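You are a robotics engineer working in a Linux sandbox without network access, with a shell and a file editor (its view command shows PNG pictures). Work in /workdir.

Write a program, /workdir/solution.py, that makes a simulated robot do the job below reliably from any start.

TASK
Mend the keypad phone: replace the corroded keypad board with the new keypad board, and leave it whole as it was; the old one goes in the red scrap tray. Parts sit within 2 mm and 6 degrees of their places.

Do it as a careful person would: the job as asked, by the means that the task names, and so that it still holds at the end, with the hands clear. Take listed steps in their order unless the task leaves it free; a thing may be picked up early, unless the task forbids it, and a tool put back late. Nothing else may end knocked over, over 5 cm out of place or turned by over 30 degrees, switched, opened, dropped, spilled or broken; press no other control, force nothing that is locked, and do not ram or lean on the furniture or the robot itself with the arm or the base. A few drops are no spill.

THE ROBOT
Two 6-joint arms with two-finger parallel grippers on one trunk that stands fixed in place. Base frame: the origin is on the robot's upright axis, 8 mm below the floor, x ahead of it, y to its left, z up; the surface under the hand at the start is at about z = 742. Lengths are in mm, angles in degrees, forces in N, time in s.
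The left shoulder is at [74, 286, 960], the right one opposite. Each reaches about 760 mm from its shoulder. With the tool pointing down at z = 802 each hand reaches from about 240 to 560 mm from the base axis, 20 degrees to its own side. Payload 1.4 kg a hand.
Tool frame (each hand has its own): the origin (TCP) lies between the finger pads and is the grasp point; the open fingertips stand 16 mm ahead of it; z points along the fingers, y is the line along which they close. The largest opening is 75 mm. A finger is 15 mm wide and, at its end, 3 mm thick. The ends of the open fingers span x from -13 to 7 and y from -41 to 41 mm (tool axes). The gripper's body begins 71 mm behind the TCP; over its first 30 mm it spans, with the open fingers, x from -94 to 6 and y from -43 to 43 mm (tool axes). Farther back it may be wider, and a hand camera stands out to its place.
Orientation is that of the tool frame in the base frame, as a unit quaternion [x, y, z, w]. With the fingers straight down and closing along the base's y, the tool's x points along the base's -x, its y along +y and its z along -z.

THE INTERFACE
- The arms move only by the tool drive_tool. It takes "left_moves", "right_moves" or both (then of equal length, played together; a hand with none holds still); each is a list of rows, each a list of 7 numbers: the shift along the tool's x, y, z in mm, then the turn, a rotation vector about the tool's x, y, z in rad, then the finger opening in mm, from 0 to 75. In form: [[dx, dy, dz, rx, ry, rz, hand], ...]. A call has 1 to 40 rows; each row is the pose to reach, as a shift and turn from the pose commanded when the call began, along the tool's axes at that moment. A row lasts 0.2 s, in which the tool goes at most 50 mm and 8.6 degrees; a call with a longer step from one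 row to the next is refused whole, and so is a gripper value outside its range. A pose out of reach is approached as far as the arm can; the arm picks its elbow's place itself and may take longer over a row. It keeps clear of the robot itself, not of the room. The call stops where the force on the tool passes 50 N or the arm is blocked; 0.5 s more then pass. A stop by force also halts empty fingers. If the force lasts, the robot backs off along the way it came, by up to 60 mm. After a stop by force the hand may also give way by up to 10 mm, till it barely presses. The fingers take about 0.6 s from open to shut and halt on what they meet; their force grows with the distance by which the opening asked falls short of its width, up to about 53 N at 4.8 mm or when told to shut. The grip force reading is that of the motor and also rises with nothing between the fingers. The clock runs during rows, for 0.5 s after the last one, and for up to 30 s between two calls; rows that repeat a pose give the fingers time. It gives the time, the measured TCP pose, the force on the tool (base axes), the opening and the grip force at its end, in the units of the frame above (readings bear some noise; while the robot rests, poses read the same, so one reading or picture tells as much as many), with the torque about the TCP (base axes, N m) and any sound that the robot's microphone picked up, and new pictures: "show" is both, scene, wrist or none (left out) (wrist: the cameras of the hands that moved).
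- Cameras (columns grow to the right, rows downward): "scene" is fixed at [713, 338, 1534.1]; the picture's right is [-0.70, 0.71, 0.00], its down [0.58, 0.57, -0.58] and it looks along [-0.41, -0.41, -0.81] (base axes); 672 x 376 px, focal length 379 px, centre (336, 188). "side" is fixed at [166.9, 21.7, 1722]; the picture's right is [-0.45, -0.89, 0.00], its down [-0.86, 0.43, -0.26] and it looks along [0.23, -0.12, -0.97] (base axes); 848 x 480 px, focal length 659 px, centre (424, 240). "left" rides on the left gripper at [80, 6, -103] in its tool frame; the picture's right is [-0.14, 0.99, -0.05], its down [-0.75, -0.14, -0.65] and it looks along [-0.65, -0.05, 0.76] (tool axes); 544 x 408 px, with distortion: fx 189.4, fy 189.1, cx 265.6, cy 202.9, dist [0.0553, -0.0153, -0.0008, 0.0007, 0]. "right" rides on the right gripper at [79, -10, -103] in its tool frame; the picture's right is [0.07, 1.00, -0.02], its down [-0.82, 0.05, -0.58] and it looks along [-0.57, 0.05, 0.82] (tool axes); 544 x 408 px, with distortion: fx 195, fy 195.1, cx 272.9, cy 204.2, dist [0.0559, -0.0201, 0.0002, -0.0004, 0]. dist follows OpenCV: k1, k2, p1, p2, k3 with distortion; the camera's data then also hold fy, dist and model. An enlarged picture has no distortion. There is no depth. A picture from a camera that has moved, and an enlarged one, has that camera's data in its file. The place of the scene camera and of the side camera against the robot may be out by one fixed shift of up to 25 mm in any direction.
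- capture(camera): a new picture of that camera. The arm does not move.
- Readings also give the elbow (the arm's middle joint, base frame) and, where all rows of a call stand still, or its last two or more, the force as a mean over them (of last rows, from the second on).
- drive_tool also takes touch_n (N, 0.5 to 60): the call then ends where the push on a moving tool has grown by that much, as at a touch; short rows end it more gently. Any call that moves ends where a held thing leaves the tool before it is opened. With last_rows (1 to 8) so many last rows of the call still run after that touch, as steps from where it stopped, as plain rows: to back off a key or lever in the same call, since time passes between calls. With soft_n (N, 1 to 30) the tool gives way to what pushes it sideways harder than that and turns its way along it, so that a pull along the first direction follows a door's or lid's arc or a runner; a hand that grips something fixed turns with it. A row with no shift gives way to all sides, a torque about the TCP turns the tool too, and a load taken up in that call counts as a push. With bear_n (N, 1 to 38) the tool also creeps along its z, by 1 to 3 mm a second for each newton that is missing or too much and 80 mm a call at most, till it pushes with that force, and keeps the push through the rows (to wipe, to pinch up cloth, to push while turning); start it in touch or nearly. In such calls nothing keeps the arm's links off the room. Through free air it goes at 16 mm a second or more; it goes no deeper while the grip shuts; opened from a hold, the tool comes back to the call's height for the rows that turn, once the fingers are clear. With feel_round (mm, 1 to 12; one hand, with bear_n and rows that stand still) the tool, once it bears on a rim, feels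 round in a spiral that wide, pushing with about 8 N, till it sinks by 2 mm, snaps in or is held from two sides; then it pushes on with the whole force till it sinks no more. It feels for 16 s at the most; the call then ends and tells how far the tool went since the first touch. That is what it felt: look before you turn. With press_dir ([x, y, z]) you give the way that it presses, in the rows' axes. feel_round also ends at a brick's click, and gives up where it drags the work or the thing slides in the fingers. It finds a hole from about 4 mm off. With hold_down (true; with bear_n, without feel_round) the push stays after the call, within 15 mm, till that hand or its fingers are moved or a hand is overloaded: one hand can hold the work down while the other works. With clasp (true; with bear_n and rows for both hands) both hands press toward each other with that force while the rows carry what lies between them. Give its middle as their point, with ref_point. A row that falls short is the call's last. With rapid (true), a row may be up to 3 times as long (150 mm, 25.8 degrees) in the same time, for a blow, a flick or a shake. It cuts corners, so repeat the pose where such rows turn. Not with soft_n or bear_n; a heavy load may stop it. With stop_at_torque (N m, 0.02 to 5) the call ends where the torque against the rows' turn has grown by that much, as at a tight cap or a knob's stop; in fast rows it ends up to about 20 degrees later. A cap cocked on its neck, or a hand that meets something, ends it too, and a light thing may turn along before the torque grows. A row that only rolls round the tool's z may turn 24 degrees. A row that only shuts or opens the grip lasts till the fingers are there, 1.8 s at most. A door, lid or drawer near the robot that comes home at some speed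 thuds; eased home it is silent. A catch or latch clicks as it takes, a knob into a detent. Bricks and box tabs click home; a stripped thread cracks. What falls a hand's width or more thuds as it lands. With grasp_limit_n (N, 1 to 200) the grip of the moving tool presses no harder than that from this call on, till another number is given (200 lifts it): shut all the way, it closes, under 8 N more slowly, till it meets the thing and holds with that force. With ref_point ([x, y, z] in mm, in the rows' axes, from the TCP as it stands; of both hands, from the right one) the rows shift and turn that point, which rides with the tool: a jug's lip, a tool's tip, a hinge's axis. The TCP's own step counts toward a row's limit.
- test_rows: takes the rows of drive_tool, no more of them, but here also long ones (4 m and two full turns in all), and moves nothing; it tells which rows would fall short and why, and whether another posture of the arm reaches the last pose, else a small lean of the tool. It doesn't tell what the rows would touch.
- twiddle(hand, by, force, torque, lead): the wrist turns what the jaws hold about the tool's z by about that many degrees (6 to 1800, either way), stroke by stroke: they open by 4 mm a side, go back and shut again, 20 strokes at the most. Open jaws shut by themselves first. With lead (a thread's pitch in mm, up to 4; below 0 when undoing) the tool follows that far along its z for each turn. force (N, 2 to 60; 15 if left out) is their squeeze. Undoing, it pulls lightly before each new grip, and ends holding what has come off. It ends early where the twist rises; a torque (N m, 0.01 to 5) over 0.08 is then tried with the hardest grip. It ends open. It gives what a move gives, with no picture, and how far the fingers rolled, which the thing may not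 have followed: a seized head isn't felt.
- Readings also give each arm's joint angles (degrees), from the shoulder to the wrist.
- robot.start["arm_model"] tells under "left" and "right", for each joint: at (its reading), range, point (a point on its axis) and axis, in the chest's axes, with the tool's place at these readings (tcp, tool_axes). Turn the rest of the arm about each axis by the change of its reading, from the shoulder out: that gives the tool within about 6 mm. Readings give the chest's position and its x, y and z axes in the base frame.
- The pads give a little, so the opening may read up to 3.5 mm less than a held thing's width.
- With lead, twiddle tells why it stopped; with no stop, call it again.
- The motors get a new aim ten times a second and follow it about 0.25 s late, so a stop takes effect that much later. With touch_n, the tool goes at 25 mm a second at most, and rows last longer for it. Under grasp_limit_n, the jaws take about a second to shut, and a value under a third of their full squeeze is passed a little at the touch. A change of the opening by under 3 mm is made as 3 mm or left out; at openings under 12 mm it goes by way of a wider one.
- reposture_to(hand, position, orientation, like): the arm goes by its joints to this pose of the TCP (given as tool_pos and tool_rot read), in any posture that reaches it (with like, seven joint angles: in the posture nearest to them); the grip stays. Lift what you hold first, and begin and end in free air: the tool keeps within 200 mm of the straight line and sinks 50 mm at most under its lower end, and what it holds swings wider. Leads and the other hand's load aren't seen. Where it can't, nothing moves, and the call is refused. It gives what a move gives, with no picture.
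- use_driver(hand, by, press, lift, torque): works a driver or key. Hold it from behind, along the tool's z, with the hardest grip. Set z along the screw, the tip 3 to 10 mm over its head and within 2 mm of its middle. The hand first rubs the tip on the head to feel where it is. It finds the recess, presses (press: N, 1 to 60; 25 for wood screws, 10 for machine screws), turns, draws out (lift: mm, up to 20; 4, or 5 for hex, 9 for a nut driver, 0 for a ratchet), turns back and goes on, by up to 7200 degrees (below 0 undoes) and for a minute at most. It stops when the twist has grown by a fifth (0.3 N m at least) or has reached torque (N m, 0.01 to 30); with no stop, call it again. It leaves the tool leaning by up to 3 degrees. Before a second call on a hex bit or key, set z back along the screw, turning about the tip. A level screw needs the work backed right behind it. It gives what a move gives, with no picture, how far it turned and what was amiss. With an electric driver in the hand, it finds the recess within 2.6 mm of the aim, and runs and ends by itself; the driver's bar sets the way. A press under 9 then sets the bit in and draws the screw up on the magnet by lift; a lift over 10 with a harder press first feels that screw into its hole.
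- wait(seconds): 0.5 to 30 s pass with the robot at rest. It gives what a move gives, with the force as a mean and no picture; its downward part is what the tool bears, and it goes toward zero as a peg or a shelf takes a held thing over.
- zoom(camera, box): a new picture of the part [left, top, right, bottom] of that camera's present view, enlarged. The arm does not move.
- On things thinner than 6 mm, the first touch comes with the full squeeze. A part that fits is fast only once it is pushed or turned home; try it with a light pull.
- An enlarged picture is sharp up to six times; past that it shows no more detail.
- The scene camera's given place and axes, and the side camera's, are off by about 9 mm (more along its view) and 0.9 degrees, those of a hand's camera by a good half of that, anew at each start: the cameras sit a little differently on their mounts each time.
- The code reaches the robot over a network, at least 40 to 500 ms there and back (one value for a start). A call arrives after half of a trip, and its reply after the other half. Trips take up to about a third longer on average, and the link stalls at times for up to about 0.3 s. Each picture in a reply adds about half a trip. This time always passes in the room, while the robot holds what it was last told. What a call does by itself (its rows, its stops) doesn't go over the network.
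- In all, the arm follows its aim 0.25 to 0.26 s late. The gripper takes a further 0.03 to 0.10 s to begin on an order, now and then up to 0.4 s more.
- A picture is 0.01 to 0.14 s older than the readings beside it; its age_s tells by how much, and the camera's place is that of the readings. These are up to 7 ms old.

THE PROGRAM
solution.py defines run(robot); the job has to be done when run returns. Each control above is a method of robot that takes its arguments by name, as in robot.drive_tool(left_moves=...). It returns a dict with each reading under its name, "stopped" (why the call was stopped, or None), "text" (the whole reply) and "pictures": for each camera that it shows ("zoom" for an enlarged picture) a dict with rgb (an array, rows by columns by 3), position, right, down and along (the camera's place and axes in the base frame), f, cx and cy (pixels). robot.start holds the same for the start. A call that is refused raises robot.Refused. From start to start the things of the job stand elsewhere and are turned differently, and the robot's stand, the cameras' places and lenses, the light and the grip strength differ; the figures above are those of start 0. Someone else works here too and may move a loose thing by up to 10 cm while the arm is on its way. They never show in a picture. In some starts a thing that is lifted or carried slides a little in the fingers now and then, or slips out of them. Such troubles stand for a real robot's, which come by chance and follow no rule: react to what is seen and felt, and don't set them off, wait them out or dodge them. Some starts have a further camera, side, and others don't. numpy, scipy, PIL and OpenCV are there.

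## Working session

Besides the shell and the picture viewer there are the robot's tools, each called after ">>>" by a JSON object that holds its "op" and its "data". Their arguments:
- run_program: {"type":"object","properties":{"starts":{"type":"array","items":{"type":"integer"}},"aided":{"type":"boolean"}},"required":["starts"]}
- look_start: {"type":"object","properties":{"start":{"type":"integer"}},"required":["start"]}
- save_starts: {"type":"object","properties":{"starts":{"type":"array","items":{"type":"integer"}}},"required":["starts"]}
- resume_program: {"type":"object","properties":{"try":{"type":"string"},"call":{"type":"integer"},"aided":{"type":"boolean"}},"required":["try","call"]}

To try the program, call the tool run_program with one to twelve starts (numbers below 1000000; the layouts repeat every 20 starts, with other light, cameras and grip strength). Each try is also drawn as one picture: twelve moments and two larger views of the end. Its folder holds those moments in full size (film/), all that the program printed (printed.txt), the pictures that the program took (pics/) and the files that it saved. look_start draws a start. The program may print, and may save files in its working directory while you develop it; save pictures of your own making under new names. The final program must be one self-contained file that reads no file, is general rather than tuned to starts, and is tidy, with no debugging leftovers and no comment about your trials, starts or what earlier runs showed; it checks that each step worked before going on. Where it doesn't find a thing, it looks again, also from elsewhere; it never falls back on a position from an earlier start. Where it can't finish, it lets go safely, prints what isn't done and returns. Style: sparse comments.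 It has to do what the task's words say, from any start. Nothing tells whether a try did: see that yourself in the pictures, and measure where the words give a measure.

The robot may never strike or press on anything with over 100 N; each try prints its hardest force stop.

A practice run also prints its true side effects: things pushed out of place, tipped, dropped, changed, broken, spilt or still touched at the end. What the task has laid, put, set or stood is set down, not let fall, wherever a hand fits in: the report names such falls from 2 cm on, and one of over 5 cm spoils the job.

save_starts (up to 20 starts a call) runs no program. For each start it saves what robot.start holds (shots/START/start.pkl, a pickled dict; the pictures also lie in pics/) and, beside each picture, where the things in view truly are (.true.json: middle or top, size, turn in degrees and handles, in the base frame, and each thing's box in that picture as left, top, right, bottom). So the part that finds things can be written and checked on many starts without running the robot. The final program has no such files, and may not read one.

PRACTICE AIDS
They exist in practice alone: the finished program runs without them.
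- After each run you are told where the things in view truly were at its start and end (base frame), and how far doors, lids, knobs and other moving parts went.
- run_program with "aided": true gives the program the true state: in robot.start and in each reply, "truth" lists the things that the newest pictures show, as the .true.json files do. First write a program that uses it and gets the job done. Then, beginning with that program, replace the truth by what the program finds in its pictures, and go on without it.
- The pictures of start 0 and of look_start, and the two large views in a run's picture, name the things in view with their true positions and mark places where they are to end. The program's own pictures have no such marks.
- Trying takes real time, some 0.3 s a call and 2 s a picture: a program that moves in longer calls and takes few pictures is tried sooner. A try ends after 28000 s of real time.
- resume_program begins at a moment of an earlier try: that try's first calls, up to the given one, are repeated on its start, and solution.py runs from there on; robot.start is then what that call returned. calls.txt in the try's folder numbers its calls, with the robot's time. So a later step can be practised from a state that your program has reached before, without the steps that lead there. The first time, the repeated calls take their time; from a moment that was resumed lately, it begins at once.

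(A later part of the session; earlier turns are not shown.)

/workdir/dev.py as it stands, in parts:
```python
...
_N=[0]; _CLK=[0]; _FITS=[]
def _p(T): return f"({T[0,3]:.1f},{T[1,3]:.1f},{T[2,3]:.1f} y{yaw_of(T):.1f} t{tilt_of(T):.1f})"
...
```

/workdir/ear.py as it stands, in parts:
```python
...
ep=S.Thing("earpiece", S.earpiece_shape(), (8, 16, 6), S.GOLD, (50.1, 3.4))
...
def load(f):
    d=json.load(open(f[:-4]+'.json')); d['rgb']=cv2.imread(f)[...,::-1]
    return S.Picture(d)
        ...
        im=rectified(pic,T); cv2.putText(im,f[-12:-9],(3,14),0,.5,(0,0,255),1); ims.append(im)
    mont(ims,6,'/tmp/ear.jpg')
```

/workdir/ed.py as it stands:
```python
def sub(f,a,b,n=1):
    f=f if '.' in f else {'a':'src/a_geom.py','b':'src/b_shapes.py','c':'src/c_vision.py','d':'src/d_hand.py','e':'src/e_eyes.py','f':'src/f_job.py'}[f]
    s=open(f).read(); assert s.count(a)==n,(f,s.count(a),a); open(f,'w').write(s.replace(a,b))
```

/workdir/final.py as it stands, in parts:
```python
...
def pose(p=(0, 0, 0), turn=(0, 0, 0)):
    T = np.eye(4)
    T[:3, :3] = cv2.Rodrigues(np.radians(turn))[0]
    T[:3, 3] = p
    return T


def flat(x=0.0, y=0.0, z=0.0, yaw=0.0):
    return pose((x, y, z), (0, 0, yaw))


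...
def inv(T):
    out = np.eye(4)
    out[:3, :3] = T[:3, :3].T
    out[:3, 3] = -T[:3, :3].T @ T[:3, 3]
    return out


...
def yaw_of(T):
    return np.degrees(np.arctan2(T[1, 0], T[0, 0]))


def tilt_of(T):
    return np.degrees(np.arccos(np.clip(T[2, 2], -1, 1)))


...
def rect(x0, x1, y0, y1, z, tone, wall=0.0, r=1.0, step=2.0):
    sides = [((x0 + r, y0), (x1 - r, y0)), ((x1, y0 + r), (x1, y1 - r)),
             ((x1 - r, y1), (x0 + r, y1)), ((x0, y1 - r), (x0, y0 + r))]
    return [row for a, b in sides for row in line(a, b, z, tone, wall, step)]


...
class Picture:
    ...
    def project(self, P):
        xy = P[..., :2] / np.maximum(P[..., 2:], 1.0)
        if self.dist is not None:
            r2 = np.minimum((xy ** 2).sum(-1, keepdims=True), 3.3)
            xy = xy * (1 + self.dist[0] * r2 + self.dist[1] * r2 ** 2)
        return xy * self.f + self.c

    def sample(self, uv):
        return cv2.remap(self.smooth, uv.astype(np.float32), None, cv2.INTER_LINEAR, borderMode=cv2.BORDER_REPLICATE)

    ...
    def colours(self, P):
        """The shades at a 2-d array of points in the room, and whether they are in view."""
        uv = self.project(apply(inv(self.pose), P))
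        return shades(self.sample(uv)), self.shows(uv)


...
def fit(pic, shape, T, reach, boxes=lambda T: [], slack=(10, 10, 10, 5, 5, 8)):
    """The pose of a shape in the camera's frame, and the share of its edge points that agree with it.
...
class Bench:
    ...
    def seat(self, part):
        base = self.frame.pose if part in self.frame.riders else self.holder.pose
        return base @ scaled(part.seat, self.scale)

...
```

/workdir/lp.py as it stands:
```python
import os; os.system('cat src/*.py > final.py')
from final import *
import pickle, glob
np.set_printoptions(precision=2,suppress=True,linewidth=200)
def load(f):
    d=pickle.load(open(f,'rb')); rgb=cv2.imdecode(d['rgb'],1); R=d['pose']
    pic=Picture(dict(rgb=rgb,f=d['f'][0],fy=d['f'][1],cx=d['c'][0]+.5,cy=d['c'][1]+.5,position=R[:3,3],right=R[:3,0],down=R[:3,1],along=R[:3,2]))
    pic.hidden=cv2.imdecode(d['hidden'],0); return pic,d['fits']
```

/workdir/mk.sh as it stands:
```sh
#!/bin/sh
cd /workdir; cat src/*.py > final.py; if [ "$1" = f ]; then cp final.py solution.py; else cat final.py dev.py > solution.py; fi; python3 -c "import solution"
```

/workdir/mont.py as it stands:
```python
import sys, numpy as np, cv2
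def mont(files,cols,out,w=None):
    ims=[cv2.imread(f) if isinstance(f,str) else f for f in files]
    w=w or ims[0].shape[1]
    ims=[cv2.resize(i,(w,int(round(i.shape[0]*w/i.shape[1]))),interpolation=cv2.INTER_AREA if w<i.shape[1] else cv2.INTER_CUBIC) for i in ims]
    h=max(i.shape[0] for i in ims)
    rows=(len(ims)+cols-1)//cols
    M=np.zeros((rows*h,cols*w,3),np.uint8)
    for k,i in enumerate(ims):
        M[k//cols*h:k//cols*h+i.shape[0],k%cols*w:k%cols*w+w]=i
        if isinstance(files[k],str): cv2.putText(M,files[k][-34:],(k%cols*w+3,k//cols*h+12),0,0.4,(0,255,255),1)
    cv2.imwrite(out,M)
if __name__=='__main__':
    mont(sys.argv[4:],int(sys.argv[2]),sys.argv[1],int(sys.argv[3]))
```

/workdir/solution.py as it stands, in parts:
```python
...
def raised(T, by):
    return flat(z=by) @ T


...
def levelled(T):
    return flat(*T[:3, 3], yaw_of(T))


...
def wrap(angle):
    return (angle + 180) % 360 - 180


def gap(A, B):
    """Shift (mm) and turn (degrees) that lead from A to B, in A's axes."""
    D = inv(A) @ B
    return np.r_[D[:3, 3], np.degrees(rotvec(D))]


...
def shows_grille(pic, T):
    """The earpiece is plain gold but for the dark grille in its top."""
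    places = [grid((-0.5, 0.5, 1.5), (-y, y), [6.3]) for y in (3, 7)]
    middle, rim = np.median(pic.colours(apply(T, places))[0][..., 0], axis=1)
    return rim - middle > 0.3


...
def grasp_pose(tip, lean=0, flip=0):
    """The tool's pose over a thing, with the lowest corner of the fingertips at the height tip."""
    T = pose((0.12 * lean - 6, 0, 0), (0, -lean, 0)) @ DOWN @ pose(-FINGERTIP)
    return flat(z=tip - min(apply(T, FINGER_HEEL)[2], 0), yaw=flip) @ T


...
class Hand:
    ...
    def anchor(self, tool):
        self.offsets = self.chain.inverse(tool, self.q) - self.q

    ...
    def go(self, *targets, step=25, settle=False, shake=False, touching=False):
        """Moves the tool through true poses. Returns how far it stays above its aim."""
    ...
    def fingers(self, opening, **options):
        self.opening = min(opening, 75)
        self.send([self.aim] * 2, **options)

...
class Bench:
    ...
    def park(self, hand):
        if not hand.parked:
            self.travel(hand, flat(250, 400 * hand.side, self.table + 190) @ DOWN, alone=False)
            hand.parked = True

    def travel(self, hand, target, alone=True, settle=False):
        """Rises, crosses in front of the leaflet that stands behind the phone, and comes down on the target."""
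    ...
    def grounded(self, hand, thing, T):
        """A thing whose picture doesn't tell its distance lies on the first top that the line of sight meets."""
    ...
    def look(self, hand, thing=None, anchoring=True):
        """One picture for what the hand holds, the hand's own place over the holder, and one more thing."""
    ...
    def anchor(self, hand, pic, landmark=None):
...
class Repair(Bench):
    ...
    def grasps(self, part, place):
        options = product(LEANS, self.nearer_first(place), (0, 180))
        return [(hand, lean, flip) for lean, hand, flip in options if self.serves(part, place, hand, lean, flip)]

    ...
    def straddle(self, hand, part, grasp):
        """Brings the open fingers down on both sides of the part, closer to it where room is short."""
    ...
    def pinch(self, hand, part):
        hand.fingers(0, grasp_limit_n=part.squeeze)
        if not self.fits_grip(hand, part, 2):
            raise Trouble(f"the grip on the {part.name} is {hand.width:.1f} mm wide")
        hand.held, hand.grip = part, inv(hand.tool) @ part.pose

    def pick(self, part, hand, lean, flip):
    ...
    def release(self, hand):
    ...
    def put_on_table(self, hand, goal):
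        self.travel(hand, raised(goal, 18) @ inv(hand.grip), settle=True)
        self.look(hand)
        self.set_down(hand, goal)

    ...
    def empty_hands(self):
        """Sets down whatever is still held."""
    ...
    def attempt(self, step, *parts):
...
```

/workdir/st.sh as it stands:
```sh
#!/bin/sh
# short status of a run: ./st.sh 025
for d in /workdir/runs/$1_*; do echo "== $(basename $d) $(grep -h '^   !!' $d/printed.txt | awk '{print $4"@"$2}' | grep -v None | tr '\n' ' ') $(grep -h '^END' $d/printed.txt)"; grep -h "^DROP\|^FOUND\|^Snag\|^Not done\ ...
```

```bash
cd /workdir && cat > ear3.py <<'E'
import pickle, sys
from ear import *
res=pickle.load(open('/tmp/ear2.pkl','rb'))
def shp(step,hx=1.85,hy=5.55,r=1.3):
    return np.array(S.rect(-hx,hx,-hy,hy,6.3,S.DARK,r=r,step=step))
V={'a':(shp(.25),(10,10,1,.1,.1,60)),'b':(shp(.25,1.6),(10,10,.1,.1,.1,60)),'c':(shp(.25,1.7,5.5,1.2),(10,10,.1,.1,.1,30))}
R={k:{0:[],1:[]} for k in V}
for d,o in res.items():
    for n,q,g,im,T in o:
        if q<0.7 or not (abs(g[0])<1.5 and 20<g[3]<50): continue
        pic=load(f'{d}/pics/{n}_zoom.png')
        E,qe=S.fit(pic,ep.shape,T@ep.seat,4)
        L=S.inv(T@ep.seat); E=L@E; ray=E[:3,3]-L[:3,3]; p=E[:3,3]-ray*E[2,3]/ray[2]
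        G=T@ep.seat@S.flat(*p,S.yaw_of(E))
        for k,(sh,slack) in V.items():
            E,qe=S.fit(pic,sh,G,0,slack=slack); E=L@E
            R[k][int('92' in d and int(n)>115)].append([qe,*E[:3,3],S.yaw_of(E),S.tilt_of(E)])
np.set_printoptions(precision=2)
for k in V:
    for c in (0,1):
        a=np.array(R[k][c]); print(k,'askew' if c else 'square',len(a),'mean',a.mean(0),'min',a.min(0),'max',a.max(0),'sd',a.std(0))
E
python ear3.py
```

```text
a square 243 mean [ 0.9  -0.11 -0.07  0.17 -0.06  0.  ] min [ 0.5  -0.69 -1.9   0.02 -2.22  0.  ] max [0.9  0.79 2.61 0.33 1.89 0.01] sd [0.03 0.22 0.55 0.07 0.54 0.  ]
a askew 15 mean [0.71 0.6  0.42 0.07 6.41 0.  ] min [0.5  0.36 0.33 0.05 4.11 0.  ] max [0.9  0.84 0.58 0.12 9.   0.  ] sd [0.15 0.15 0.09 0.02 1.52 0.  ]
b square 243 mean [ 0.72 -0.16 -0.07  0.   -0.06  0.  ] min [ 0.5  -0.77 -1.73  0.   -2.74  0.  ] max [0.83 0.76 2.55 0.   1.66 0.  ] sd [0.15 0.25 0.53 0.   0.63 0.  ]
b askew 15 mean [0.47 0.45 0.42 0.   3.94 0.  ] min [ 0.36  0.07  0.32  0.   -9.32  0.  ] max [0.5  1.21 0.56 0.   9.12 0.  ] sd [0.05 0.36 0.08 0.   6.14 0.  ]
c square 243 mean [ 0.85 -0.03 -0.07  0.   -0.1   0.  ] min [ 0.5  -0.63 -1.8   0.   -1.85  0.  ] max [0.9  0.89 2.59 0.   1.54 0.  ] sd [0.12 0.23 0.54 0.   0.52 0.  ]
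c askew 15 mean [ 0.55  0.9   0.46  0.   -1.99  0.  ] min [ 0.4   0.58  0.37  0.   -6.7   0.  ] max [0.66 1.2  0.62 0.   2.54 0.  ] sd [0.08 0.17 0.09 0.   2.1  0.  ]
```

```bash
cd /workdir && cat > ear4.py <<'E'
import pickle, sys, glob
from ear import *
import lp
grid,apply=S.grid,S.apply
def grille_turn(pic, T, show=False):
    xs, ys = np.arange(-4.5, 4.6, 0.15), np.arange(-7.5, 7.6, 0.15)
    P = grid(xs, ys, [6.3]).reshape(len(ys), len(xs), 3)
    red = pic.colours(apply(T, P))[0][..., 0]
    inner = np.all(np.abs(P[..., :2]) < (2, 4), axis=-1)
    level = 0.55 * red[inner].min() + 0.45 * np.percentile(red, 70)
    labels = cv2.connectedComponents((red < level).astype(np.uint8))[1]
    dark = labels == labels[inner][red[inner].argmin()]
    (xx, xy), (_, yy) = np.cov(P[dark][:, :2].T)
    a=np.degrees(np.arctan2(-2 * xy, yy - xx)) / 2
    out=np.r_[P[dark][:,:2].mean(0),a,xx,yy]
    if show:
        im=pic.sample(pic.project(apply(S.inv(pic.pose)@T,P)))[...,::-1]; im=np.clip(im*230/np.percentile(im,98),0,255).astype('u1')
        im=cv2.resize(im,None,fx=2,fy=2); m=cv2.resize(dark.astype('u1'),None,fx=2,fy=2)
        cv2.drawContours(im,cv2.findContours(m,0,1)[0],-1,(255,255,0),1)
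        cv2.putText(im,'%.0f %.1f %.0f'%(a,xx,yy),(2,12),0,.4,(0,0,255),1)
        return out,im
    return out
res=pickle.load(open('/tmp/ear2.pkl','rb'))
R={0:[],1:[]}
for d,o in res.items():
    for n,q,g,im,T in o:
        if q<0.7 or not (abs(g[0])<1.5 and 20<g[3]<50): continue
        pic=load(f'{d}/pics/{n}_zoom.png')
        E,qe=S.fit(pic,ep.shape,T@ep.seat,4)
        L=S.inv(T@ep.seat); E=L@E; ray=E[:3,3]-L[:3,3]; p=E[:3,3]-ray*E[2,3]/ray[2]
        G=S.flat(*p,S.yaw_of(E)); o=grille_turn(pic,pic.pose@T@ep.seat@G); G=G@S.flat(*o[:2],0,o[2])
        R[int('92' in d and int(n)>115)].append([*G[:2,3],S.yaw_of(G),*o[3:]])
np.set_printoptions(precision=2)
for c in (0,1):
    a=np.array(R[c]); print('askew' if c else 'square',len(a),'mean',a.mean(0),'min',a.min(0),'max',a.max(0),'sd',a.std(0))
ims=[]
for f in sorted(glob.glob('runs/05[12]_*/v*.pkl')):
    d=pickle.load(open(f,'rb')); fs=[x for x in d['fits'] if len(x[0])==len(ep.shape) and x[-1]>0.6]
    if not fs: continue
    pic,_=lp.load(f); x=max(fs,key=lambda x:x[-1])
    o,im=grille_turn(pic,pic.pose@x[-2],True); cv2.putText(im,f[7:8]+f[14:-4],(2,195),0,.4,(0,0,255),1); ims.append(im)
print(len(ims)); mont(ims[::max(1,len(ims)//90)][:105],15,'/tmp/ear.jpg')
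E
python ear4.py
```

```text
square 243 mean [ 0.09 -0.05 -0.01  0.91  8.41] min [-0.32 -1.71 -2.1   0.67  7.5 ] max [0.95 2.22 1.39 1.22 9.58] sd [0.2  0.5  0.47 0.12 0.45]
askew 15 mean [1.   0.53 7.82 1.34 7.83] min [0.79 0.4  5.95 1.17 7.41] max [1.2  0.67 8.75 1.52 8.26] sd [0.13 0.09 0.74 0.1  0.24]
76
```

View /tmp/ear.jpg

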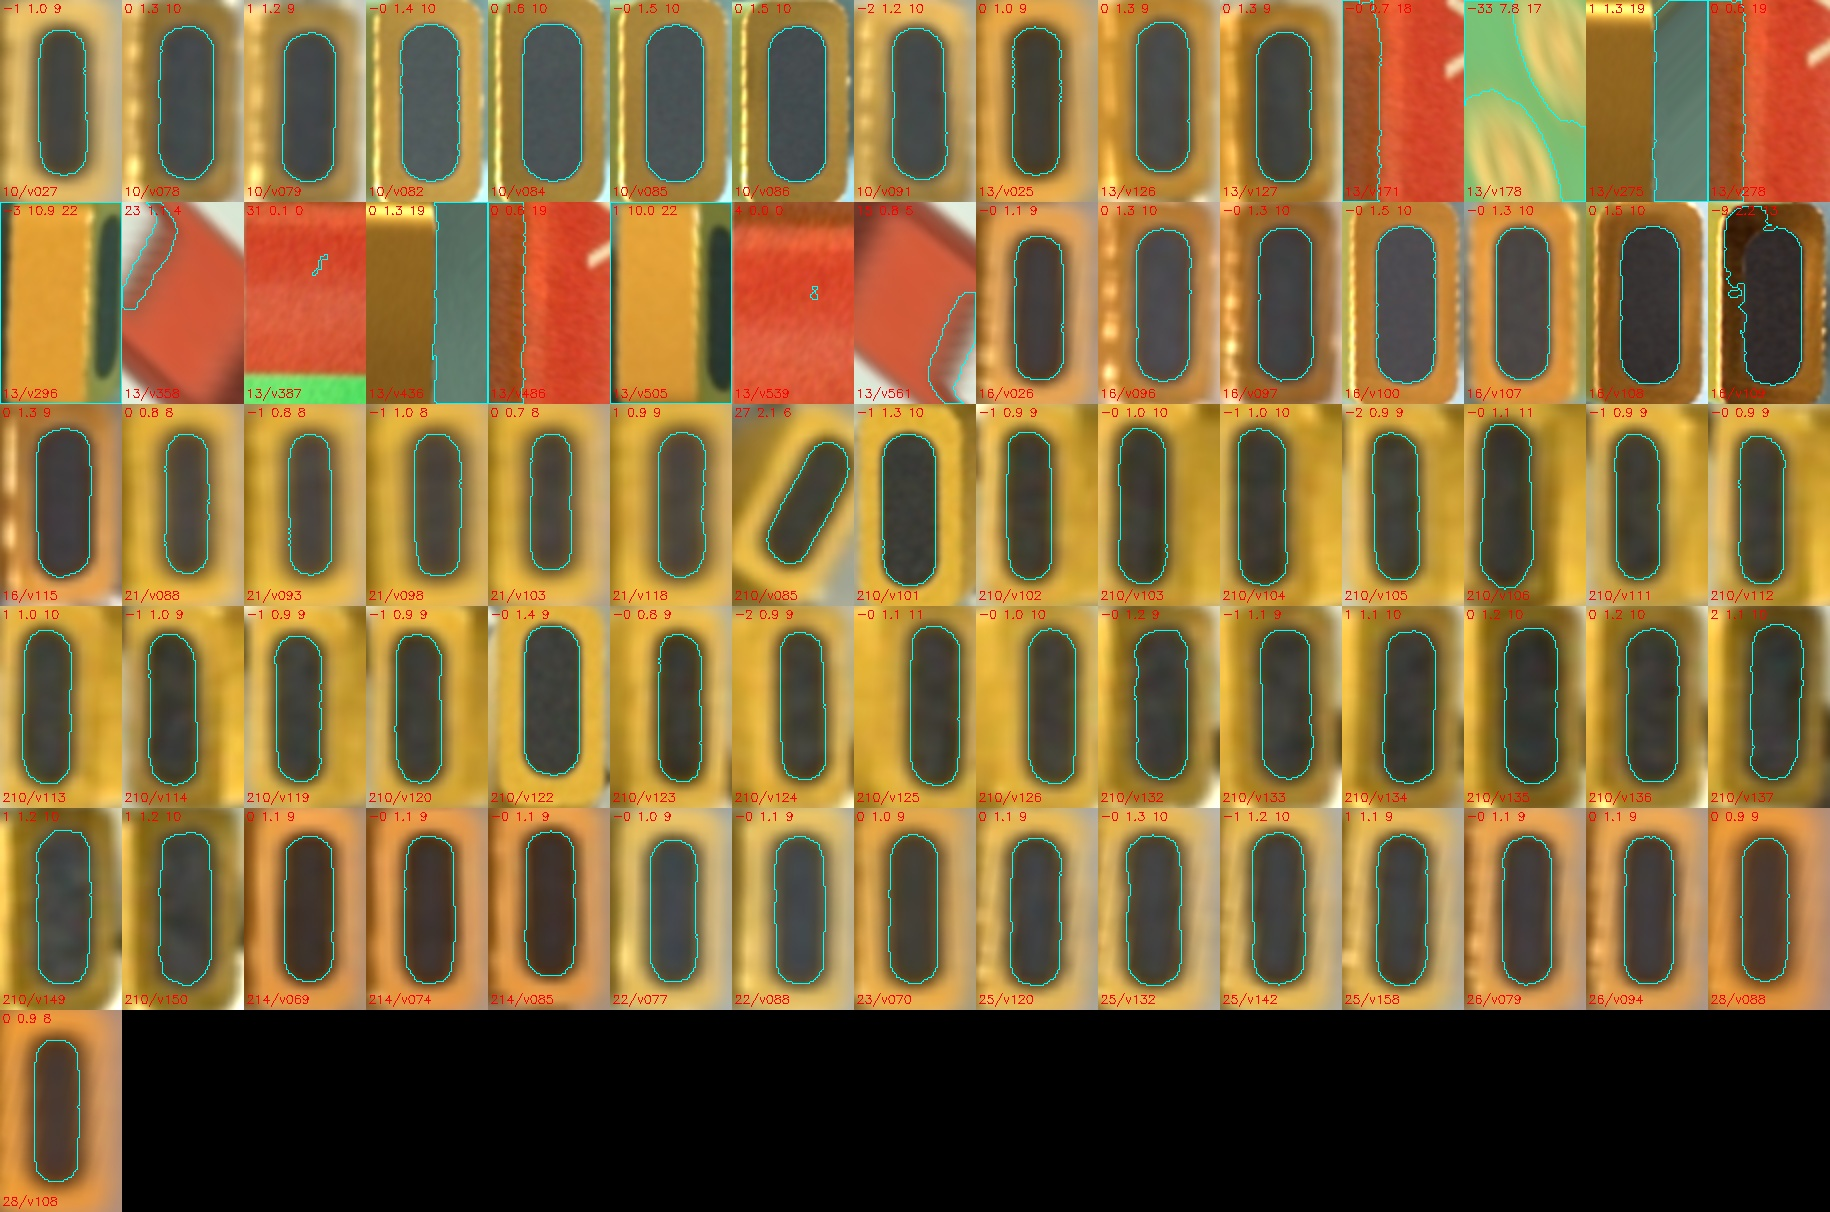

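```bash
cd /workdir && cat > e_.py <<'E'
from ed import sub
sub('c','''def shows_grille(pic, T):
    """The earpiece is plain gold but for the dark grille in its top."""
    places = [grid((-0.5, 0.5, 1.5), (-y, y), [6.3]) for y in (3, 7)]
    middle, rim = np.median(pic.colours(apply(T, places))[0][..., 0], axis=1)
    return rim - middle > 0.3
''','''def by_grille(pic, T):
    """The earpiece's pose as the dark grille in its top gives it, and whether there is such a grille."""
    xs, ys = np.arange(-4.5, 4.6, 0.15), np.arange(-7.5, 7.6, 0.15)
    P = grid(xs, ys, [6.3]).reshape(len(ys), len(xs), 3)
    red = pic.colours(apply(T, P))[0][..., 0]
    inner = np.all(np.abs(P[..., :2]) < (2, 4), axis=-1)
    dark = red < 0.55 * red[inner].min() + 0.45 * np.percentile(red, 70)
    labels = cv2.connectedComponents(dark.astype(np.uint8))[1]
    grille = P[labels == labels[inner][red[inner].argmin()]][:, :2]
    (across, along), axes = np.linalg.eigh(np.cov(grille.T, bias=True))
    if not (0.5 < across < 1.9 and 6 < along < 12):
        return T, False
    return T @ flat(*grille.mean(0), 0, wrap(2 * yaw_of(axes)) / 2), True
''')
sub('e','''        return self.grounded(hand, thing, T) if thing in (self.tray, *self.frame.riders) else T, quality
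''','''        if thing in (self.tray, *self.frame.riders):
            T = self.grounded(hand, thing, T)
        return by_grille(pic, T)[0] if thing is self.earpiece else T, quality
''')
sub('e','not shows_grille(pic, T)','not by_grille(pic, T)[1]')
sub('e','''        hand.anchor(landmark.pose @ inv(T) @ hand.tool)
''','''        hand.anchor(landmark.pose @ inv(T) @ hand.tool)
        pic.pose = hand.camera
''')
sub('f','''        return sideways < (2.2 if part in self.parts else 2.8) and height < (4 if part is self.cover else 2.7)
''','''        square = abs(gap(self.seat(part), part.pose)[5]) < 4
        return square and sideways < (2.2 if part in self.parts else 2.8) and height < (4 if part is self.cover else 2.7)
''')
E
python e_.py && cat > hop.py <<'E'

# ---- practice only: let the frame fall a few mm, level or with its earpiece end on the table
_TR={}
class _Spy:
    def __init__(s,r): s.r=r
    def __getattr__(s,n):
        f=getattr(s.r,n)
        if n not in ('zoom','capture'): return f
        def g(**k):
            r=f(**k); _TR.update({t['name']:t for t in r.get('truth',[])}); return r
        return g
def _rel(n):
    f,e=_TR['white mid frame'],_TR[n]
    d=apply(inv(flat(*f['centre'],f['yaw']+90)),e['centre'])
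    return f"{d} yaw {wrap(e['yaw']-f['yaw']):.0f} tilt {e.get('tilt',0)}", abs(wrap(e['yaw']-f['yaw']))>4 or e.get('tilt',0)>4
_RS=('gold earpiece','grey rubber keypad','small phone display')
def _mend(s):
    s.attempt(s.survey); s.attempt(s.take_off,s.cover); s.attempt(s.take_off,s.frame)
    fresh=True
    for i in range(44):
        if _CLK[0]>1250: break
        dip,hgt=(0,3.0)[i%2],2.8
        if fresh:
            h,lean,flip=s.grasps(s.frame,s.frame.pose)[0]; s.straddle(h,s.frame,grasp_pose(-2,lean,flip)); fresh=False
        else: h.go(levelled(s.frame.pose)@grasp_pose(-2,lean,flip),settle=True,touching=True)
        try:
            s.look(h,s.frame); lying=s.frame.pose; s.pinch(h,s.frame)
            h.go(raised(lying,hgt)@pose(turn=(0,dip,0))@inv(h.grip),settle=True)
            s.look(h); a=(_TR['white mid frame']['centre'][2],_TR['gold earpiece']['centre'][2],_TR['white mid frame']['tilt'])
            h.held=None; h.fingers(h.width+12); s.frame.pose=lying; s.look(h,s.frame)
        except Trouble as t:
            print('Snag (harness)',t); s.empty_hands(); fresh=True; continue
        bad=[n for n in _RS if _rel(n)[1]]
        print('HOP',dip,a[0]-_TR['white mid frame']['centre'][2],a[1]-_TR['gold earpiece']['centre'][2],a[2],len(bad))
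        if bad:
            print('DROP dip',dip,*[n+_rel(n)[0] for n in bad])
            h.go(raised(h.tool,50),settle=True)
            s.attempt(s.install,s.frame); print('DROP in phone',*[n+_rel(n)[0] for n in bad]); s.attempt(s.check_riders)
            print('FOUND',*[_rel(n)[0] for n in bad],'still bad:',[n for n in _RS if _rel(n)[1]],'v%03d'%_N[0])
            if any(_rel(n)[1] for n in _RS): break
            s.attempt(s.take_off,s.frame); fresh=True
Repair.mend=_mend
_run2=run
def run(robot): _run2(_Spy(robot))
E
./mk.sh && cat hop.py >> solution.py && python -c "import solution"
```

```text
(no output)
```

>>> {"op": "run_program", "data": {"starts": [92,0,2,7,9,10,13,17], "aided": true}}

```text
start 92: the program ran to its end; ended at 780 s after 409 calls; force stops 0; side effects: the hand isn't clear of kp frame; picture: runs/060_start92/film.png
truly, at the start (base frame, mm): new keypad board middle [484.0, -292.0, 740.0], turned -101.0 degrees; grey rubber keypad middle [352.0, -21.0, 758.0], turned -96.0 degrees; small phone display middle [396.0, -25.0, 757.0], turned -96.0 degrees; black back shell middle [374.0, -23.0, 747.0], turned -96.0 degrees; orange front cover middle [374.0, -23.0, 753.0], turned -96.0 degrees; scrap top [431.0, 319.0, 734.0], turned -113.0 degrees; narrow board rest middle [486.0, -293.0, 734.0], turned -76.0 degrees; red scrap tray middle [431.0, 319.0, 742.0], turned -113.0 degrees; leaflet middle [613.0, -21.0, 858.0], turned -100.0 degrees
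truly, at the end (base frame, mm): new keypad board middle [484.0, -292.0, 740.0], turned -101.0 degrees; white mid frame middle [296.0, 66.0, 733.0], turned -98.0 degrees; grey rubber keypad middle [274.0, 69.0, 739.0], turned -98.0 degrees; small phone display middle [319.0, 63.0, 737.0], turned -98.0 degrees; gold earpiece middle [346.0, 59.0, 737.0], turned -98.0 degrees; black back shell middle [374.0, -23.0, 747.0], turned -96.0 degrees; orange front cover middle [300.0, -121.0, 739.0], turned -97.0 degrees; corroded keypad board middle [374.0, -23.0, 748.0], turned -96.0 degrees; scrap top [431.0, 319.0, 734.0], turned -113.0 degrees; red scrap tray middle [431.0, 319.0, 742.0], turned -113.0 degrees; narrow board rest middle [486.0, -293.0, 734.0], turned -76.0 degrees; leaflet middle [613.0, -21.0, 858.0], turned -100.0 degrees; privacy film pack middle [54.0, -673.0, 639.0], turned -6.0 degrees
[-1.2 -0.6  0.5  0.2 -0.  -0.5] (294.8,66.3,729.0 y-7.5 t1.8)
HOP 3.0 3.0 0.0 3 0
END t 780 cpu 23
======================================================================================================================================================================================================================================================================================================================================================================================================================================================================================================================================================================================================================================================================================================================================================================================================================================================================================================================================================================================================================================================================================================================================================================================================================================================================================================================================================================================================================================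==========================================================================================================================================================================================================================================================================================================================================================================================================================================================================================================================================================================================================================================================================================================================================================================================================================================================================================================================================================================================================================================================

start 0: the program ran to its end; ended at 744 s after 413 calls; force stops 0; side effects: the hand isn't clear of kp frame; picture: runs/060_start0/film.png
truly, at the start (base frame, mm): new keypad board middle [394.0, -358.0, 752.0], turned 97.0 degrees; grey rubber keypad middle [374.0, -99.0, 772.0], turned -101.0 degrees; small phone display middle [420.0, -108.0, 770.0], turned -101.0 degrees; black back shell middle [398.0, -104.0, 759.0], turned -101.0 degrees; orange front cover middle [398.0, -104.0, 766.0], turned -101.0 degrees; scrap top [499.0, 174.0, 746.0], turned -106.0 degrees; narrow board rest middle [389.0, -360.0, 746.0], turned -90.0 degrees; red scrap tray middle [499.0, 174.0, 755.0], turned -106.0 degrees; leaflet middle [632.0,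 -152.0, 877.0], turned -102.0 degrees
truly, at the end (base frame, mm): new keypad board middle [394.0, -358.0, 752.0], turned 97.0 degrees; white mid frame middle [330.0, -7.0, 745.0], turned -104.0 degrees; grey rubber keypad middle [308.0, -1.0, 751.0], turned -104.0 degrees; small phone display middle [352.0, -13.0, 749.0], turned -104.0 degrees; gold earpiece middle [379.0, -20.0, 749.0], turned -104.0 degrees; black back shell middle [398.0, -104.0, 759.0], turned -101.0 degrees; orange front cover middle [282.0, -189.0, 752.0], turned -101.0 degrees; corroded keypad board middle [398.0, -104.0, 761.0], turned -101.0 degrees; scrap top [499.0, 174.0, 746.0], turned -106.0 degrees; red scrap tray middle [499.0, 174.0, 755.0], turned -106.0 degrees; narrow board rest middle [389.0, -360.0, 746.0], turned -90.0 degrees; leaflet middle [632.0, -152.0, 877.0], turned -102.0 degrees
[ 0.5 -1.3  0.  -0.2  0.  -0.1] (334.9,3.6,733.5 y-12.0 t1.4)
HOP 3.0 5.0 2.0 3 0
END t 744 cpu 24
==========================================================================================================================================================================================================================================================================================================================================================================================================================================================================================================================================================================================================================================================================================================================================================================================================================================================================================================================================================================================================================================================================================================================================================================================================================================================================================================================================================================================================================================================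======================================================================================================================================================================================================================================================================================================================================================================================================================================================================================================================================================================================================================================================================================================================================================================================================================================================================================================================================================================================================================================

start 2: the program ran to its end; ended at 722 s after 406 calls; force stops 0; side effects: the hand isn't clear of kp frame; picture: runs/060_start2/film.png
truly, at the start (base frame, mm): new keypad board middle [523.0, -307.0, 746.0], turned 98.0 degrees; grey rubber keypad middle [323.0, -42.0, 764.0], turned -91.0 degrees; small phone display middle [367.0, -43.0, 763.0], turned -91.0 degrees; black back shell middle [345.0, -42.0, 753.0], turned -91.0 degrees; orange front cover middle [345.0, -42.0, 759.0], turned -91.0 degrees; scrap top [461.0, 188.0, 740.0], turned -106.0 degrees; red scrap tray middle [461.0, 188.0, 749.0], turned -106.0 degrees; leaflet middle [647.0, -30.0, 871.0], turned -93.0 degrees; narrow board rest middle [519.0, -308.0, 740.0], turned -109.0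 degrees
truly, at the end (base frame, mm): new keypad board middle [523.0, -307.0, 746.0], turned 98.0 degrees; white mid frame middle [284.0, 39.0, 739.0], turned -96.0 degrees; grey rubber keypad middle [262.0, 41.0, 745.0], turned -96.0 degrees; small phone display middle [305.0, 36.0, 743.0], turned -96.0 degrees; gold earpiece middle [332.0, 33.0, 743.0], turned -96.0 degrees; black back shell middle [345.0, -42.0, 753.0], turned -91.0 degrees; orange front cover middle [280.0, -146.0, 746.0], turned -91.0 degrees; corroded keypad board middle [345.0, -42.0, 754.0], turned -91.0 degrees; scrap top [461.0, 188.0, 740.0], turned -106.0 degrees; red scrap tray middle [461.0, 188.0, 749.0], turned -106.0 degrees; narrow board rest middle [519.0, -308.0, 740.0], turned -109.0 degrees; leaflet middle [647.0, -30.0, 871.0], turned -93.0 degrees
[-0.7  0.6  0.6  0.1 -0.2  0.2] (277.7,37.3,730.7 y-6.1 t1.2)
HOP 3.0 2.0 0.0 2 0
END t 722 cpu 23
====================================================================================================================================================================================================================================================================================================================================================================================================================================================================================================================================================================================================================================================================================================================================================================================================================================================================================================================================================================================================================================================================================================================================================================================================================================================================================================================================================================================================================================================================================================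============================================================================================================================================================================================================================================================================================================================================================================================================================================================================================================================================================================================================================================================================================================================================================================================================================================================================================================================================================================================

start 7: the program ran to its end; ended at 855 s after 408 calls; force stops 0; side effects: the hand isn't clear of kp frame; picture: runs/060_start7/film.png
truly, at the start (base frame, mm): new keypad board middle [313.0, -505.0, 743.0], turned 113.0 degrees; grey rubber keypad middle [326.0, -189.0, 762.0], turned -102.0 degrees; small phone display middle [371.0, -199.0, 760.0], turned -102.0 degrees; black back shell middle [349.0, -194.0, 750.0], turned -102.0 degrees; orange front cover middle [349.0, -194.0, 756.0], turned -102.0 degrees; scrap top [511.0, 106.0, 737.0], turned -111.0 degrees; narrow board rest middle [315.0, -502.0, 737.0], turned -52.0 degrees; red scrap tray middle [511.0, 106.0, 745.0], turned -111.0 degrees; leaflet middle [598.0, -229.0, 866.0], turned -105.0 degrees
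truly, at the end (base frame, mm): new keypad board middle [313.0, -505.0, 743.0], turned 113.0 degrees; white mid frame middle [317.0, -23.0, 736.0], turned -108.0 degrees; grey rubber keypad middle [296.0, -16.0, 742.0], turned -108.0 degrees; small phone display middle [339.0, -30.0, 740.0], turned -108.0 degrees; gold earpiece middle [366.0, -39.0, 740.0], turned -108.0 degrees; black back shell middle [349.0, -194.0, 750.0], turned -102.0 degrees; orange front cover middle [265.0, -283.0, 742.0], turned -103.0 degrees; corroded keypad board middle [349.0, -195.0, 751.0], turned -102.0 degrees; scrap top [511.0, 106.0, 737.0], turned -111.0 degrees; red scrap tray middle [511.0, 106.0, 745.0], turned -111.0 degrees; coiled cable middle [443.0, 557.0, 904.0]; leaflet middle [598.0, -229.0, 866.0], turned -105.0 degrees; bottom right small parts cabinet drawer middle [679.0, 486.0, 927.0], slid to 0.0 (shut 0.0, open 125.0); top drawer middle [573.0, 658.0, 777.0], slid to 0.0 (shut 0.0, open 475.0); third right small parts cabinet drawer middle [679.0, 486.0, 1000.0], slid to 0.0 (shut 0.0, open 125.0)
truly, parts that move: bottom right small parts cabinet drawer slides from 0 (shut) to 125 (open) mm: 0 at the start, 0 to 0 on the way, 0 at the end; top drawer slides from 0 (shut) to 475 (open) mm: 0 at the start, 0 to 0 on the way, 0 at the end; third right small parts cabinet drawer slides from 0 (shut) to 125 (open) mm: 0 at the start, 0 to 0 on the way, 0 at the end; second right small parts cabinet drawer slides from 0 (shut) to 125 (open) mm: 0 at the start, 0 to 0 on the way, 0 at the end
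1.3  4.1 -0.2  0.   0.  -0.6] (316.3,-22.7,729.9 y-17.6 t0.5)
HOP 3.0 3.0 0.0 3 0
END t 855 cpu 24
=============================================================================================================================================================================================================================================================================================================================================================================================================================================================================================================================================================================================================================================================================================================================================================================================================================================================================================================================================================================================================================================================================================================================================================================================================================================================================================================================================================================================================================================================================================================================================================================================================================================================================================================================================================================================================================================================================================================================================================================================================================================================================================================================================================================================================================================================================================================================================================================================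===================================================================================================

start 9: the program ran to its end; ended at 796 s after 410 calls; force stops 0; side effects: the hand isn't clear of kp display; picture: runs/060_start9/film.png
truly, at the start (base frame, mm): new keypad board middle [455.0, -394.0, 742.0], turned -100.0 degrees; grey rubber keypad middle [321.0, -40.0, 760.0], turned -104.0 degrees; small phone display middle [364.0, -51.0, 758.0], turned -104.0 degrees; black back shell middle [343.0, -46.0, 748.0], turned -104.0 degrees; orange front cover middle [343.0, -46.0, 754.0], turned -104.0 degrees; scrap top [483.0, 225.0, 736.0], turned -155.0 degrees; narrow board rest middle [452.0, -390.0, 736.0], turned -99.0 degrees; leaflet middle [634.0, -104.0, 866.0], turned -108.0 degrees; red scrap tray middle [483.0, 225.0, 744.0], turned -155.0 degrees
truly, at the end (base frame, mm): new keypad board middle [455.0, -394.0, 742.0], turned -100.0 degrees; white mid frame middle [305.0, -120.0, 735.0], turned -100.0 degrees; grey rubber keypad middle [283.0, -116.0, 740.0], turned -100.0 degrees; small phone display middle [326.0, -124.0, 738.0], turned -100.0 degrees; gold earpiece middle [353.0, -128.0, 738.0], turned -100.0 degrees; black back shell middle [343.0, -46.0, 748.0], turned -104.0 degrees; orange front cover middle [305.0, 71.0, 741.0], turned -104.0 degrees; corroded keypad board middle [343.0, -46.0, 750.0], turned -104.0 degrees; scrap top [483.0, 225.0, 736.0], turned -155.0 degrees; narrow board rest middle [452.0, -390.0, 736.0], turned -99.0 degrees; leaflet middle [634.0, -104.0, 866.0], turned -108.0 degrees; red scrap tray middle [483.0, 225.0, 744.0], turned -155.0 degrees; coiled cable middle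 [556.0, 702.0, 903.0]
0.6  0.2  0.5  0.1 -0.1  0. ] (307.2,-120.9,728.2 y-9.4 t0.3)
HOP 3.0 2.0 1.0 2 0
END t 795 cpu 23
======================================================================================================================================================================================================================================================================================================================================================================================================================================================================================================================================================================================================================================================================================================================================================================================================================================================================================================================================================================================================================================================================================================================================================================================================================================================================================================================================================================================================================================================================================================================================================================================================================================================================================================================================================================================================================================================================================================================================================================================================================================================================================================================================================================================================================================================================================================================================================================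==========================================================================================================================

start 10: the program ran to its end; ended at 777 s after 429 calls; force stops 0; side effects: none; picture: runs/060_start10/film.png
truly, at the start (base frame, mm): new keypad board middle [522.0, -256.0, 748.0], turned 65.0 degrees; grey rubber keypad middle [408.0, 55.0, 766.0], turned -91.0 degrees; small phone display middle [453.0, 54.0, 764.0], turned -91.0 degrees; black back shell middle [431.0, 55.0, 754.0], turned -91.0 degrees; orange front cover middle [431.0, 55.0, 761.0], turned -91.0 degrees; scrap top [437.0, 320.0, 742.0], turned -89.0 degrees; red scrap tray middle [437.0, 320.0, 750.0], turned -89.0 degrees; narrow board rest middle [518.0, -258.0, 742.0], turned -134.0 degrees; leaflet middle [723.0, 56.0, 880.0], turned -90.0 degrees
truly, at the end (base frame, mm): new keypad board middle [522.0, -256.0, 748.0], turned 65.0 degrees; white mid frame middle [334.0, -12.0, 741.0], turned -103.0 degrees; grey rubber keypad middle [311.0, -7.0, 746.0], turned -103.0 degrees; small phone display middle [354.0, -18.0, 745.0], turned -103.0 degrees; gold earpiece middle [381.0, -24.0, 745.0], turned -103.0 degrees; black back shell middle [431.0, 55.0, 754.0], turned -91.0 degrees; orange front cover middle [344.0, 162.0, 747.0], turned -90.0 degrees; corroded keypad board middle [431.0, 54.0, 756.0], turned -91.0 degrees; scrap top [437.0, 320.0, 742.0], turned -89.0 degrees; red scrap tray middle [437.0, 320.0, 750.0], turned -89.0 degrees; narrow board rest middle [518.0, -258.0, 742.0], turned -134.0 degrees; leaflet middle [723.0, 56.0, 880.0], turned -90.0 degrees
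0.1 t0.4) err [-1.6  0.3 -1.6] [0.1 0.1 0.1] short -1.6 F [ 1.6  1.9 -0.4] se e85
END t 777 cpu 25
=============================================================================================================================================================================================================================================================================================================================================================================================================================================================================================================================================================================================================================================================================================================================================================================================================================================================================================================================================================================================================================================================================================================================================================================================================================================================================================================================================================================================================================================================================================================================================================================================================================================================================================================================================================================================================================================================================================================================================================================================================================================================================================================================================================================================================================================================================================================================================================================================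===================================================================================================

start 13: the program ran to its end; ended at 754 s after 412 calls; force stops 0; side effects: the hand isn't clear of kp display; picture: runs/060_start13/film.png
truly, at the start (base frame, mm): new keypad board middle [335.0, -173.0, 748.0], turned -79.0 degrees; grey rubber keypad middle [284.0, 18.0, 766.0], turned -100.0 degrees; small phone display middle [327.0, 11.0, 764.0], turned -100.0 degrees; black back shell middle [306.0, 14.0, 755.0], turned -100.0 degrees; orange front cover middle [306.0, 14.0, 761.0], turned -100.0 degrees; scrap top [471.0, 310.0, 743.0], turned -92.0 degrees; narrow board rest middle [332.0, -175.0, 743.0], turned -53.0 degrees; leaflet middle [542.0, -31.0, 881.0], turned -100.0 degrees; red scrap tray middle [471.0, 310.0, 751.0], turned -92.0 degrees
truly, at the end (base frame, mm): new keypad board middle [335.0, -173.0, 748.0], turned -79.0 degrees; white mid frame middle [315.0, 110.0, 742.0], turned -103.0 degrees; grey rubber keypad middle [295.0, 114.0, 747.0], turned -103.0 degrees; small phone display middle [337.0, 105.0, 745.0], turned -103.0 degrees; gold earpiece middle [362.0, 100.0, 745.0], turned -103.0 degrees; black back shell middle [306.0, 14.0, 755.0], turned -100.0 degrees; orange front cover middle [281.0, -282.0, 748.0], turned -99.0 degrees; corroded keypad board middle [306.0, 14.0, 756.0], turned -100.0 degrees; scrap top [471.0, 310.0, 743.0], turned -92.0 degrees; red scrap tray middle [471.0, 310.0, 751.0], turned -92.0 degrees; leaflet middle [542.0, -31.0, 881.0], turned -100.0 degrees; narrow board rest middle [332.0, -175.0, 743.0], turned -53.0 degrees
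 0.9  0.8 -0.   0.1  0.1  0. ] (317.9,121.3,734.2 y-9.6 t0.5)
HOP 3.0 2.0 1.0 3 0
END t 753 cpu 23
=============================================================================================================================================================================================================================================================================================================================================================================================================================================================================================================================================================================================================================================================================================================================================================================================================================================================================================================================================================================================================================================================================================================================================================================================================================================================================================================================================================================================================================================================================================================================================================================================================================================================================================================================================================================================================================================================================================================================================================================================================================================================================================================================================================================================================================================================================================================================================================================================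===================================================================================================

start 17: the program ran to its end; ended at 1067 s after 532 calls; force stops 0; side effects: the hand isn't clear of kp frame; picture: runs/060_start17/film.png
truly, at the start (base frame, mm): new keypad board middle [485.0, -228.0, 748.0], turned 92.0 degrees; grey rubber keypad middle [325.0, 56.0, 766.0], turned -78.0 degrees; small phone display middle [369.0, 65.0, 764.0], turned -78.0 degrees; black back shell middle [348.0, 61.0, 754.0], turned -78.0 degrees; orange front cover middle [348.0, 61.0, 761.0], turned -78.0 degrees; scrap top [348.0, 318.0, 742.0], turned -87.0 degrees; red scrap tray middle [348.0, 318.0, 750.0], turned -87.0 degrees; leaflet middle [629.0, 110.0, 868.0], turned -82.0 degrees; narrow board rest middle [487.0, -230.0, 742.0], turned -88.0 degrees
truly, at the end (base frame, mm): new keypad board middle [485.0, -228.0, 748.0], turned 92.0 degrees; white mid frame middle [298.0, -42.0, 741.0], turned -76.0 degrees; grey rubber keypad middle [277.0, -46.0, 747.0], turned -76.0 degrees; small phone display middle [319.0, -36.0, 745.0], turned -76.0 degrees; gold earpiece middle [346.0, -30.0, 745.0], turned -77.0 degrees; black back shell middle [348.0, 61.0, 754.0], turned -78.0 degrees; orange front cover middle [261.0, 149.0, 747.0], turned -79.0 degrees; corroded keypad board middle [348.0, 61.0, 756.0], turned -79.0 degrees; scrap top [348.0, 318.0, 742.0], turned -87.0 degrees; red scrap tray middle [348.0, 318.0, 750.0], turned -87.0 degrees; narrow board rest middle [487.0, -230.0, 742.0], turned -88.0 degrees; leaflet middle [629.0, 110.0, 868.0], turned -82.0 degrees
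0.9  0.   0.4 -0.2  0.2  0.3] (298.0,-49.4,734.4 y12.4 t0.6)
HOP 3.0 3.0 1.0 2 0
END t 1067 cpu 71
=============================================================================================================================================================================================================================================================================================================================================================================================================================================================================================================================================================================================================================================================================================================================================================================================================================================================================================================================================================================================================================================================================================================================================================================================================================================================================================================================================================================================================================================================================================================================================================================================================================================================================================================================================================================================================================================================================================================================================================================================================================================================================================================================================================================================================================================================================================================================================================================================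===================================================================================================
```

```bash
cd /workdir; ./st.sh 060; cat runs/060_*/printed.txt | grep ^HOP | awk '{n[$2]++; c[$2]+=$3; e[$2]+=$4; b[$2]+=($6>0)} END{for(k in n) print "dip",k,"n",n[k],"centre fall",c[k]/n[k],"earpiece fall",e[k]/n[k],"hops",b[k]}'; grep -h "^HOP.* [1-9]$" runs/060_*/printed.txt
```

```text
== 060_start0 pop@114  END t 744 cpu 24
== 060_start10 pop@116  END t 777 cpu 25
      3 Snag (harness) the grip on the mid frame is 40.5 mm wide
== 060_start13 pop@123  END t 753 cpu 23
== 060_start17 pop@114  END t 1067 cpu 71
      1 DROP dip 0 gold earpiece[49.  -0.2  4. ] yaw 0 tilt 10
      1 DROP in phone gold earpiece[49.  -0.2  4. ] yaw 0 tilt 0
      1 FOUND [49.  -0.2  4. ] yaw 0 tilt 0 still bad: [] v071
      1 Snag: the left arm stopped in row 6 (left hand): the held thing left the tool; the commanded pose is now the measured on
      1 DROP dip 0 gold earpiece[49.2 -0.1  4. ] yaw 0 tilt 11
      1 DROP in phone gold earpiece[49.  -0.2  4. ] yaw 0 tilt 0
      1 FOUND [49.  -0.2  4. ] yaw 0 tilt 0 still bad: [] v132
== 060_start2 pop,@110 snap@111  END t 722 cpu 23
== 060_start7 pop@133  END t 855 cpu 24
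== 060_start9 pop@125  END t 795 cpu 23
== 060_start92 pop@116  END t 780 cpu 23
dip 3.0 n 174 centre fall 2.83333 earpiece fall 0.896552 hops 0
dip 0 n 175 centre fall 2.42286 earpiece fall 2.45714 hops 2
HOP 0 3.0 2.0 0 1
HOP 0 3.0 3.0 0 1
```

```bash
cd /workdir && cat > e_.py <<'E'
from ed import sub
sub('f','''    def put_on_table(self, hand, goal):
''','''    def put_on_table(self, hand, goal):
        if hand.held is self.frame:
            goal = goal @ pose(turn=(0, 2.5, 0))  # the earpiece's end lands first, since a jolt can unseat it
''')
E
python e_.py && cat > askew.py <<'E'

# ---- practice only: leave the earpiece crooked on its pocket, then let check_riders mend it
_TR={}; _rng=np.random.default_rng()
class _Spy:
    def __init__(s,r): s.r=r
    def __getattr__(s,n):
        f=getattr(s.r,n)
        if n not in ('zoom','capture'): return f
        def g(**k):
            r=f(**k); _TR.update({t['name']:t for t in r.get('truth',[])}); return r
        return g
def _rel(n):
    f,e=_TR['white mid frame'],_TR[n]
    d=apply(inv(flat(*f['centre'],f['yaw']+90)),e['centre'])
    return f"{d} yaw {wrap(e['yaw']-f['yaw']):.0f} tilt {e.get('tilt',0)}", abs(wrap(2*(e['yaw']-f['yaw'])))>8 or e.get('tilt',0)>4
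_RS=('gold earpiece','grey rubber keypad','small phone display')
def _mend(s):
    s.attempt(s.survey); s.attempt(s.take_off,s.cover); s.attempt(s.check_riders); r=s.earpiece
    print('FOUND at first',_rel(_RS[0])[0],_p(inv(s.seat(r))@r.pose))
    for i in range(3):
        try:
            g=s.grasps(r,r.pose)[0]; s.pick(r,*g); h=g[0]
            goal=s.seat(r)@flat(_rng.uniform(0,1),_rng.uniform(-.5,.5),1.5,_rng.choice([-1,1])*_rng.uniform(9,22))
            s.travel(h,raised(goal,8)@inv(h.grip),settle=True); s.look(h); h.go(goal@inv(h.grip),settle=True,touching=True); s.release(h)
        except Trouble as t:
            print('Snag (harness)',t); s.empty_hands()
        r.pose=None; r.lost=False
        print('DROP',_rel(_RS[0])[0],'v%03d'%_N[0],'t',round(_CLK[0]))
        s.attempt(s.check_riders)
        print('FOUND',_rel(_RS[0])[0],_p(inv(s.seat(r))@r.pose),[n for n in _RS if _rel(n)[1]],'v%03d'%_N[0],'t',round(_CLK[0]))
    s.attempt(s.install,s.cover); s.attempt(s.press_cover); print('The phone ok'); [s.park(h) for h in s.hands]
Repair.mend=_mend
_run2=run
def run(robot): _run2(_Spy(robot))
E
./mk.sh && cat askew.py >> solution.py && python -c "import solution"
```

```text
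(no output)
```

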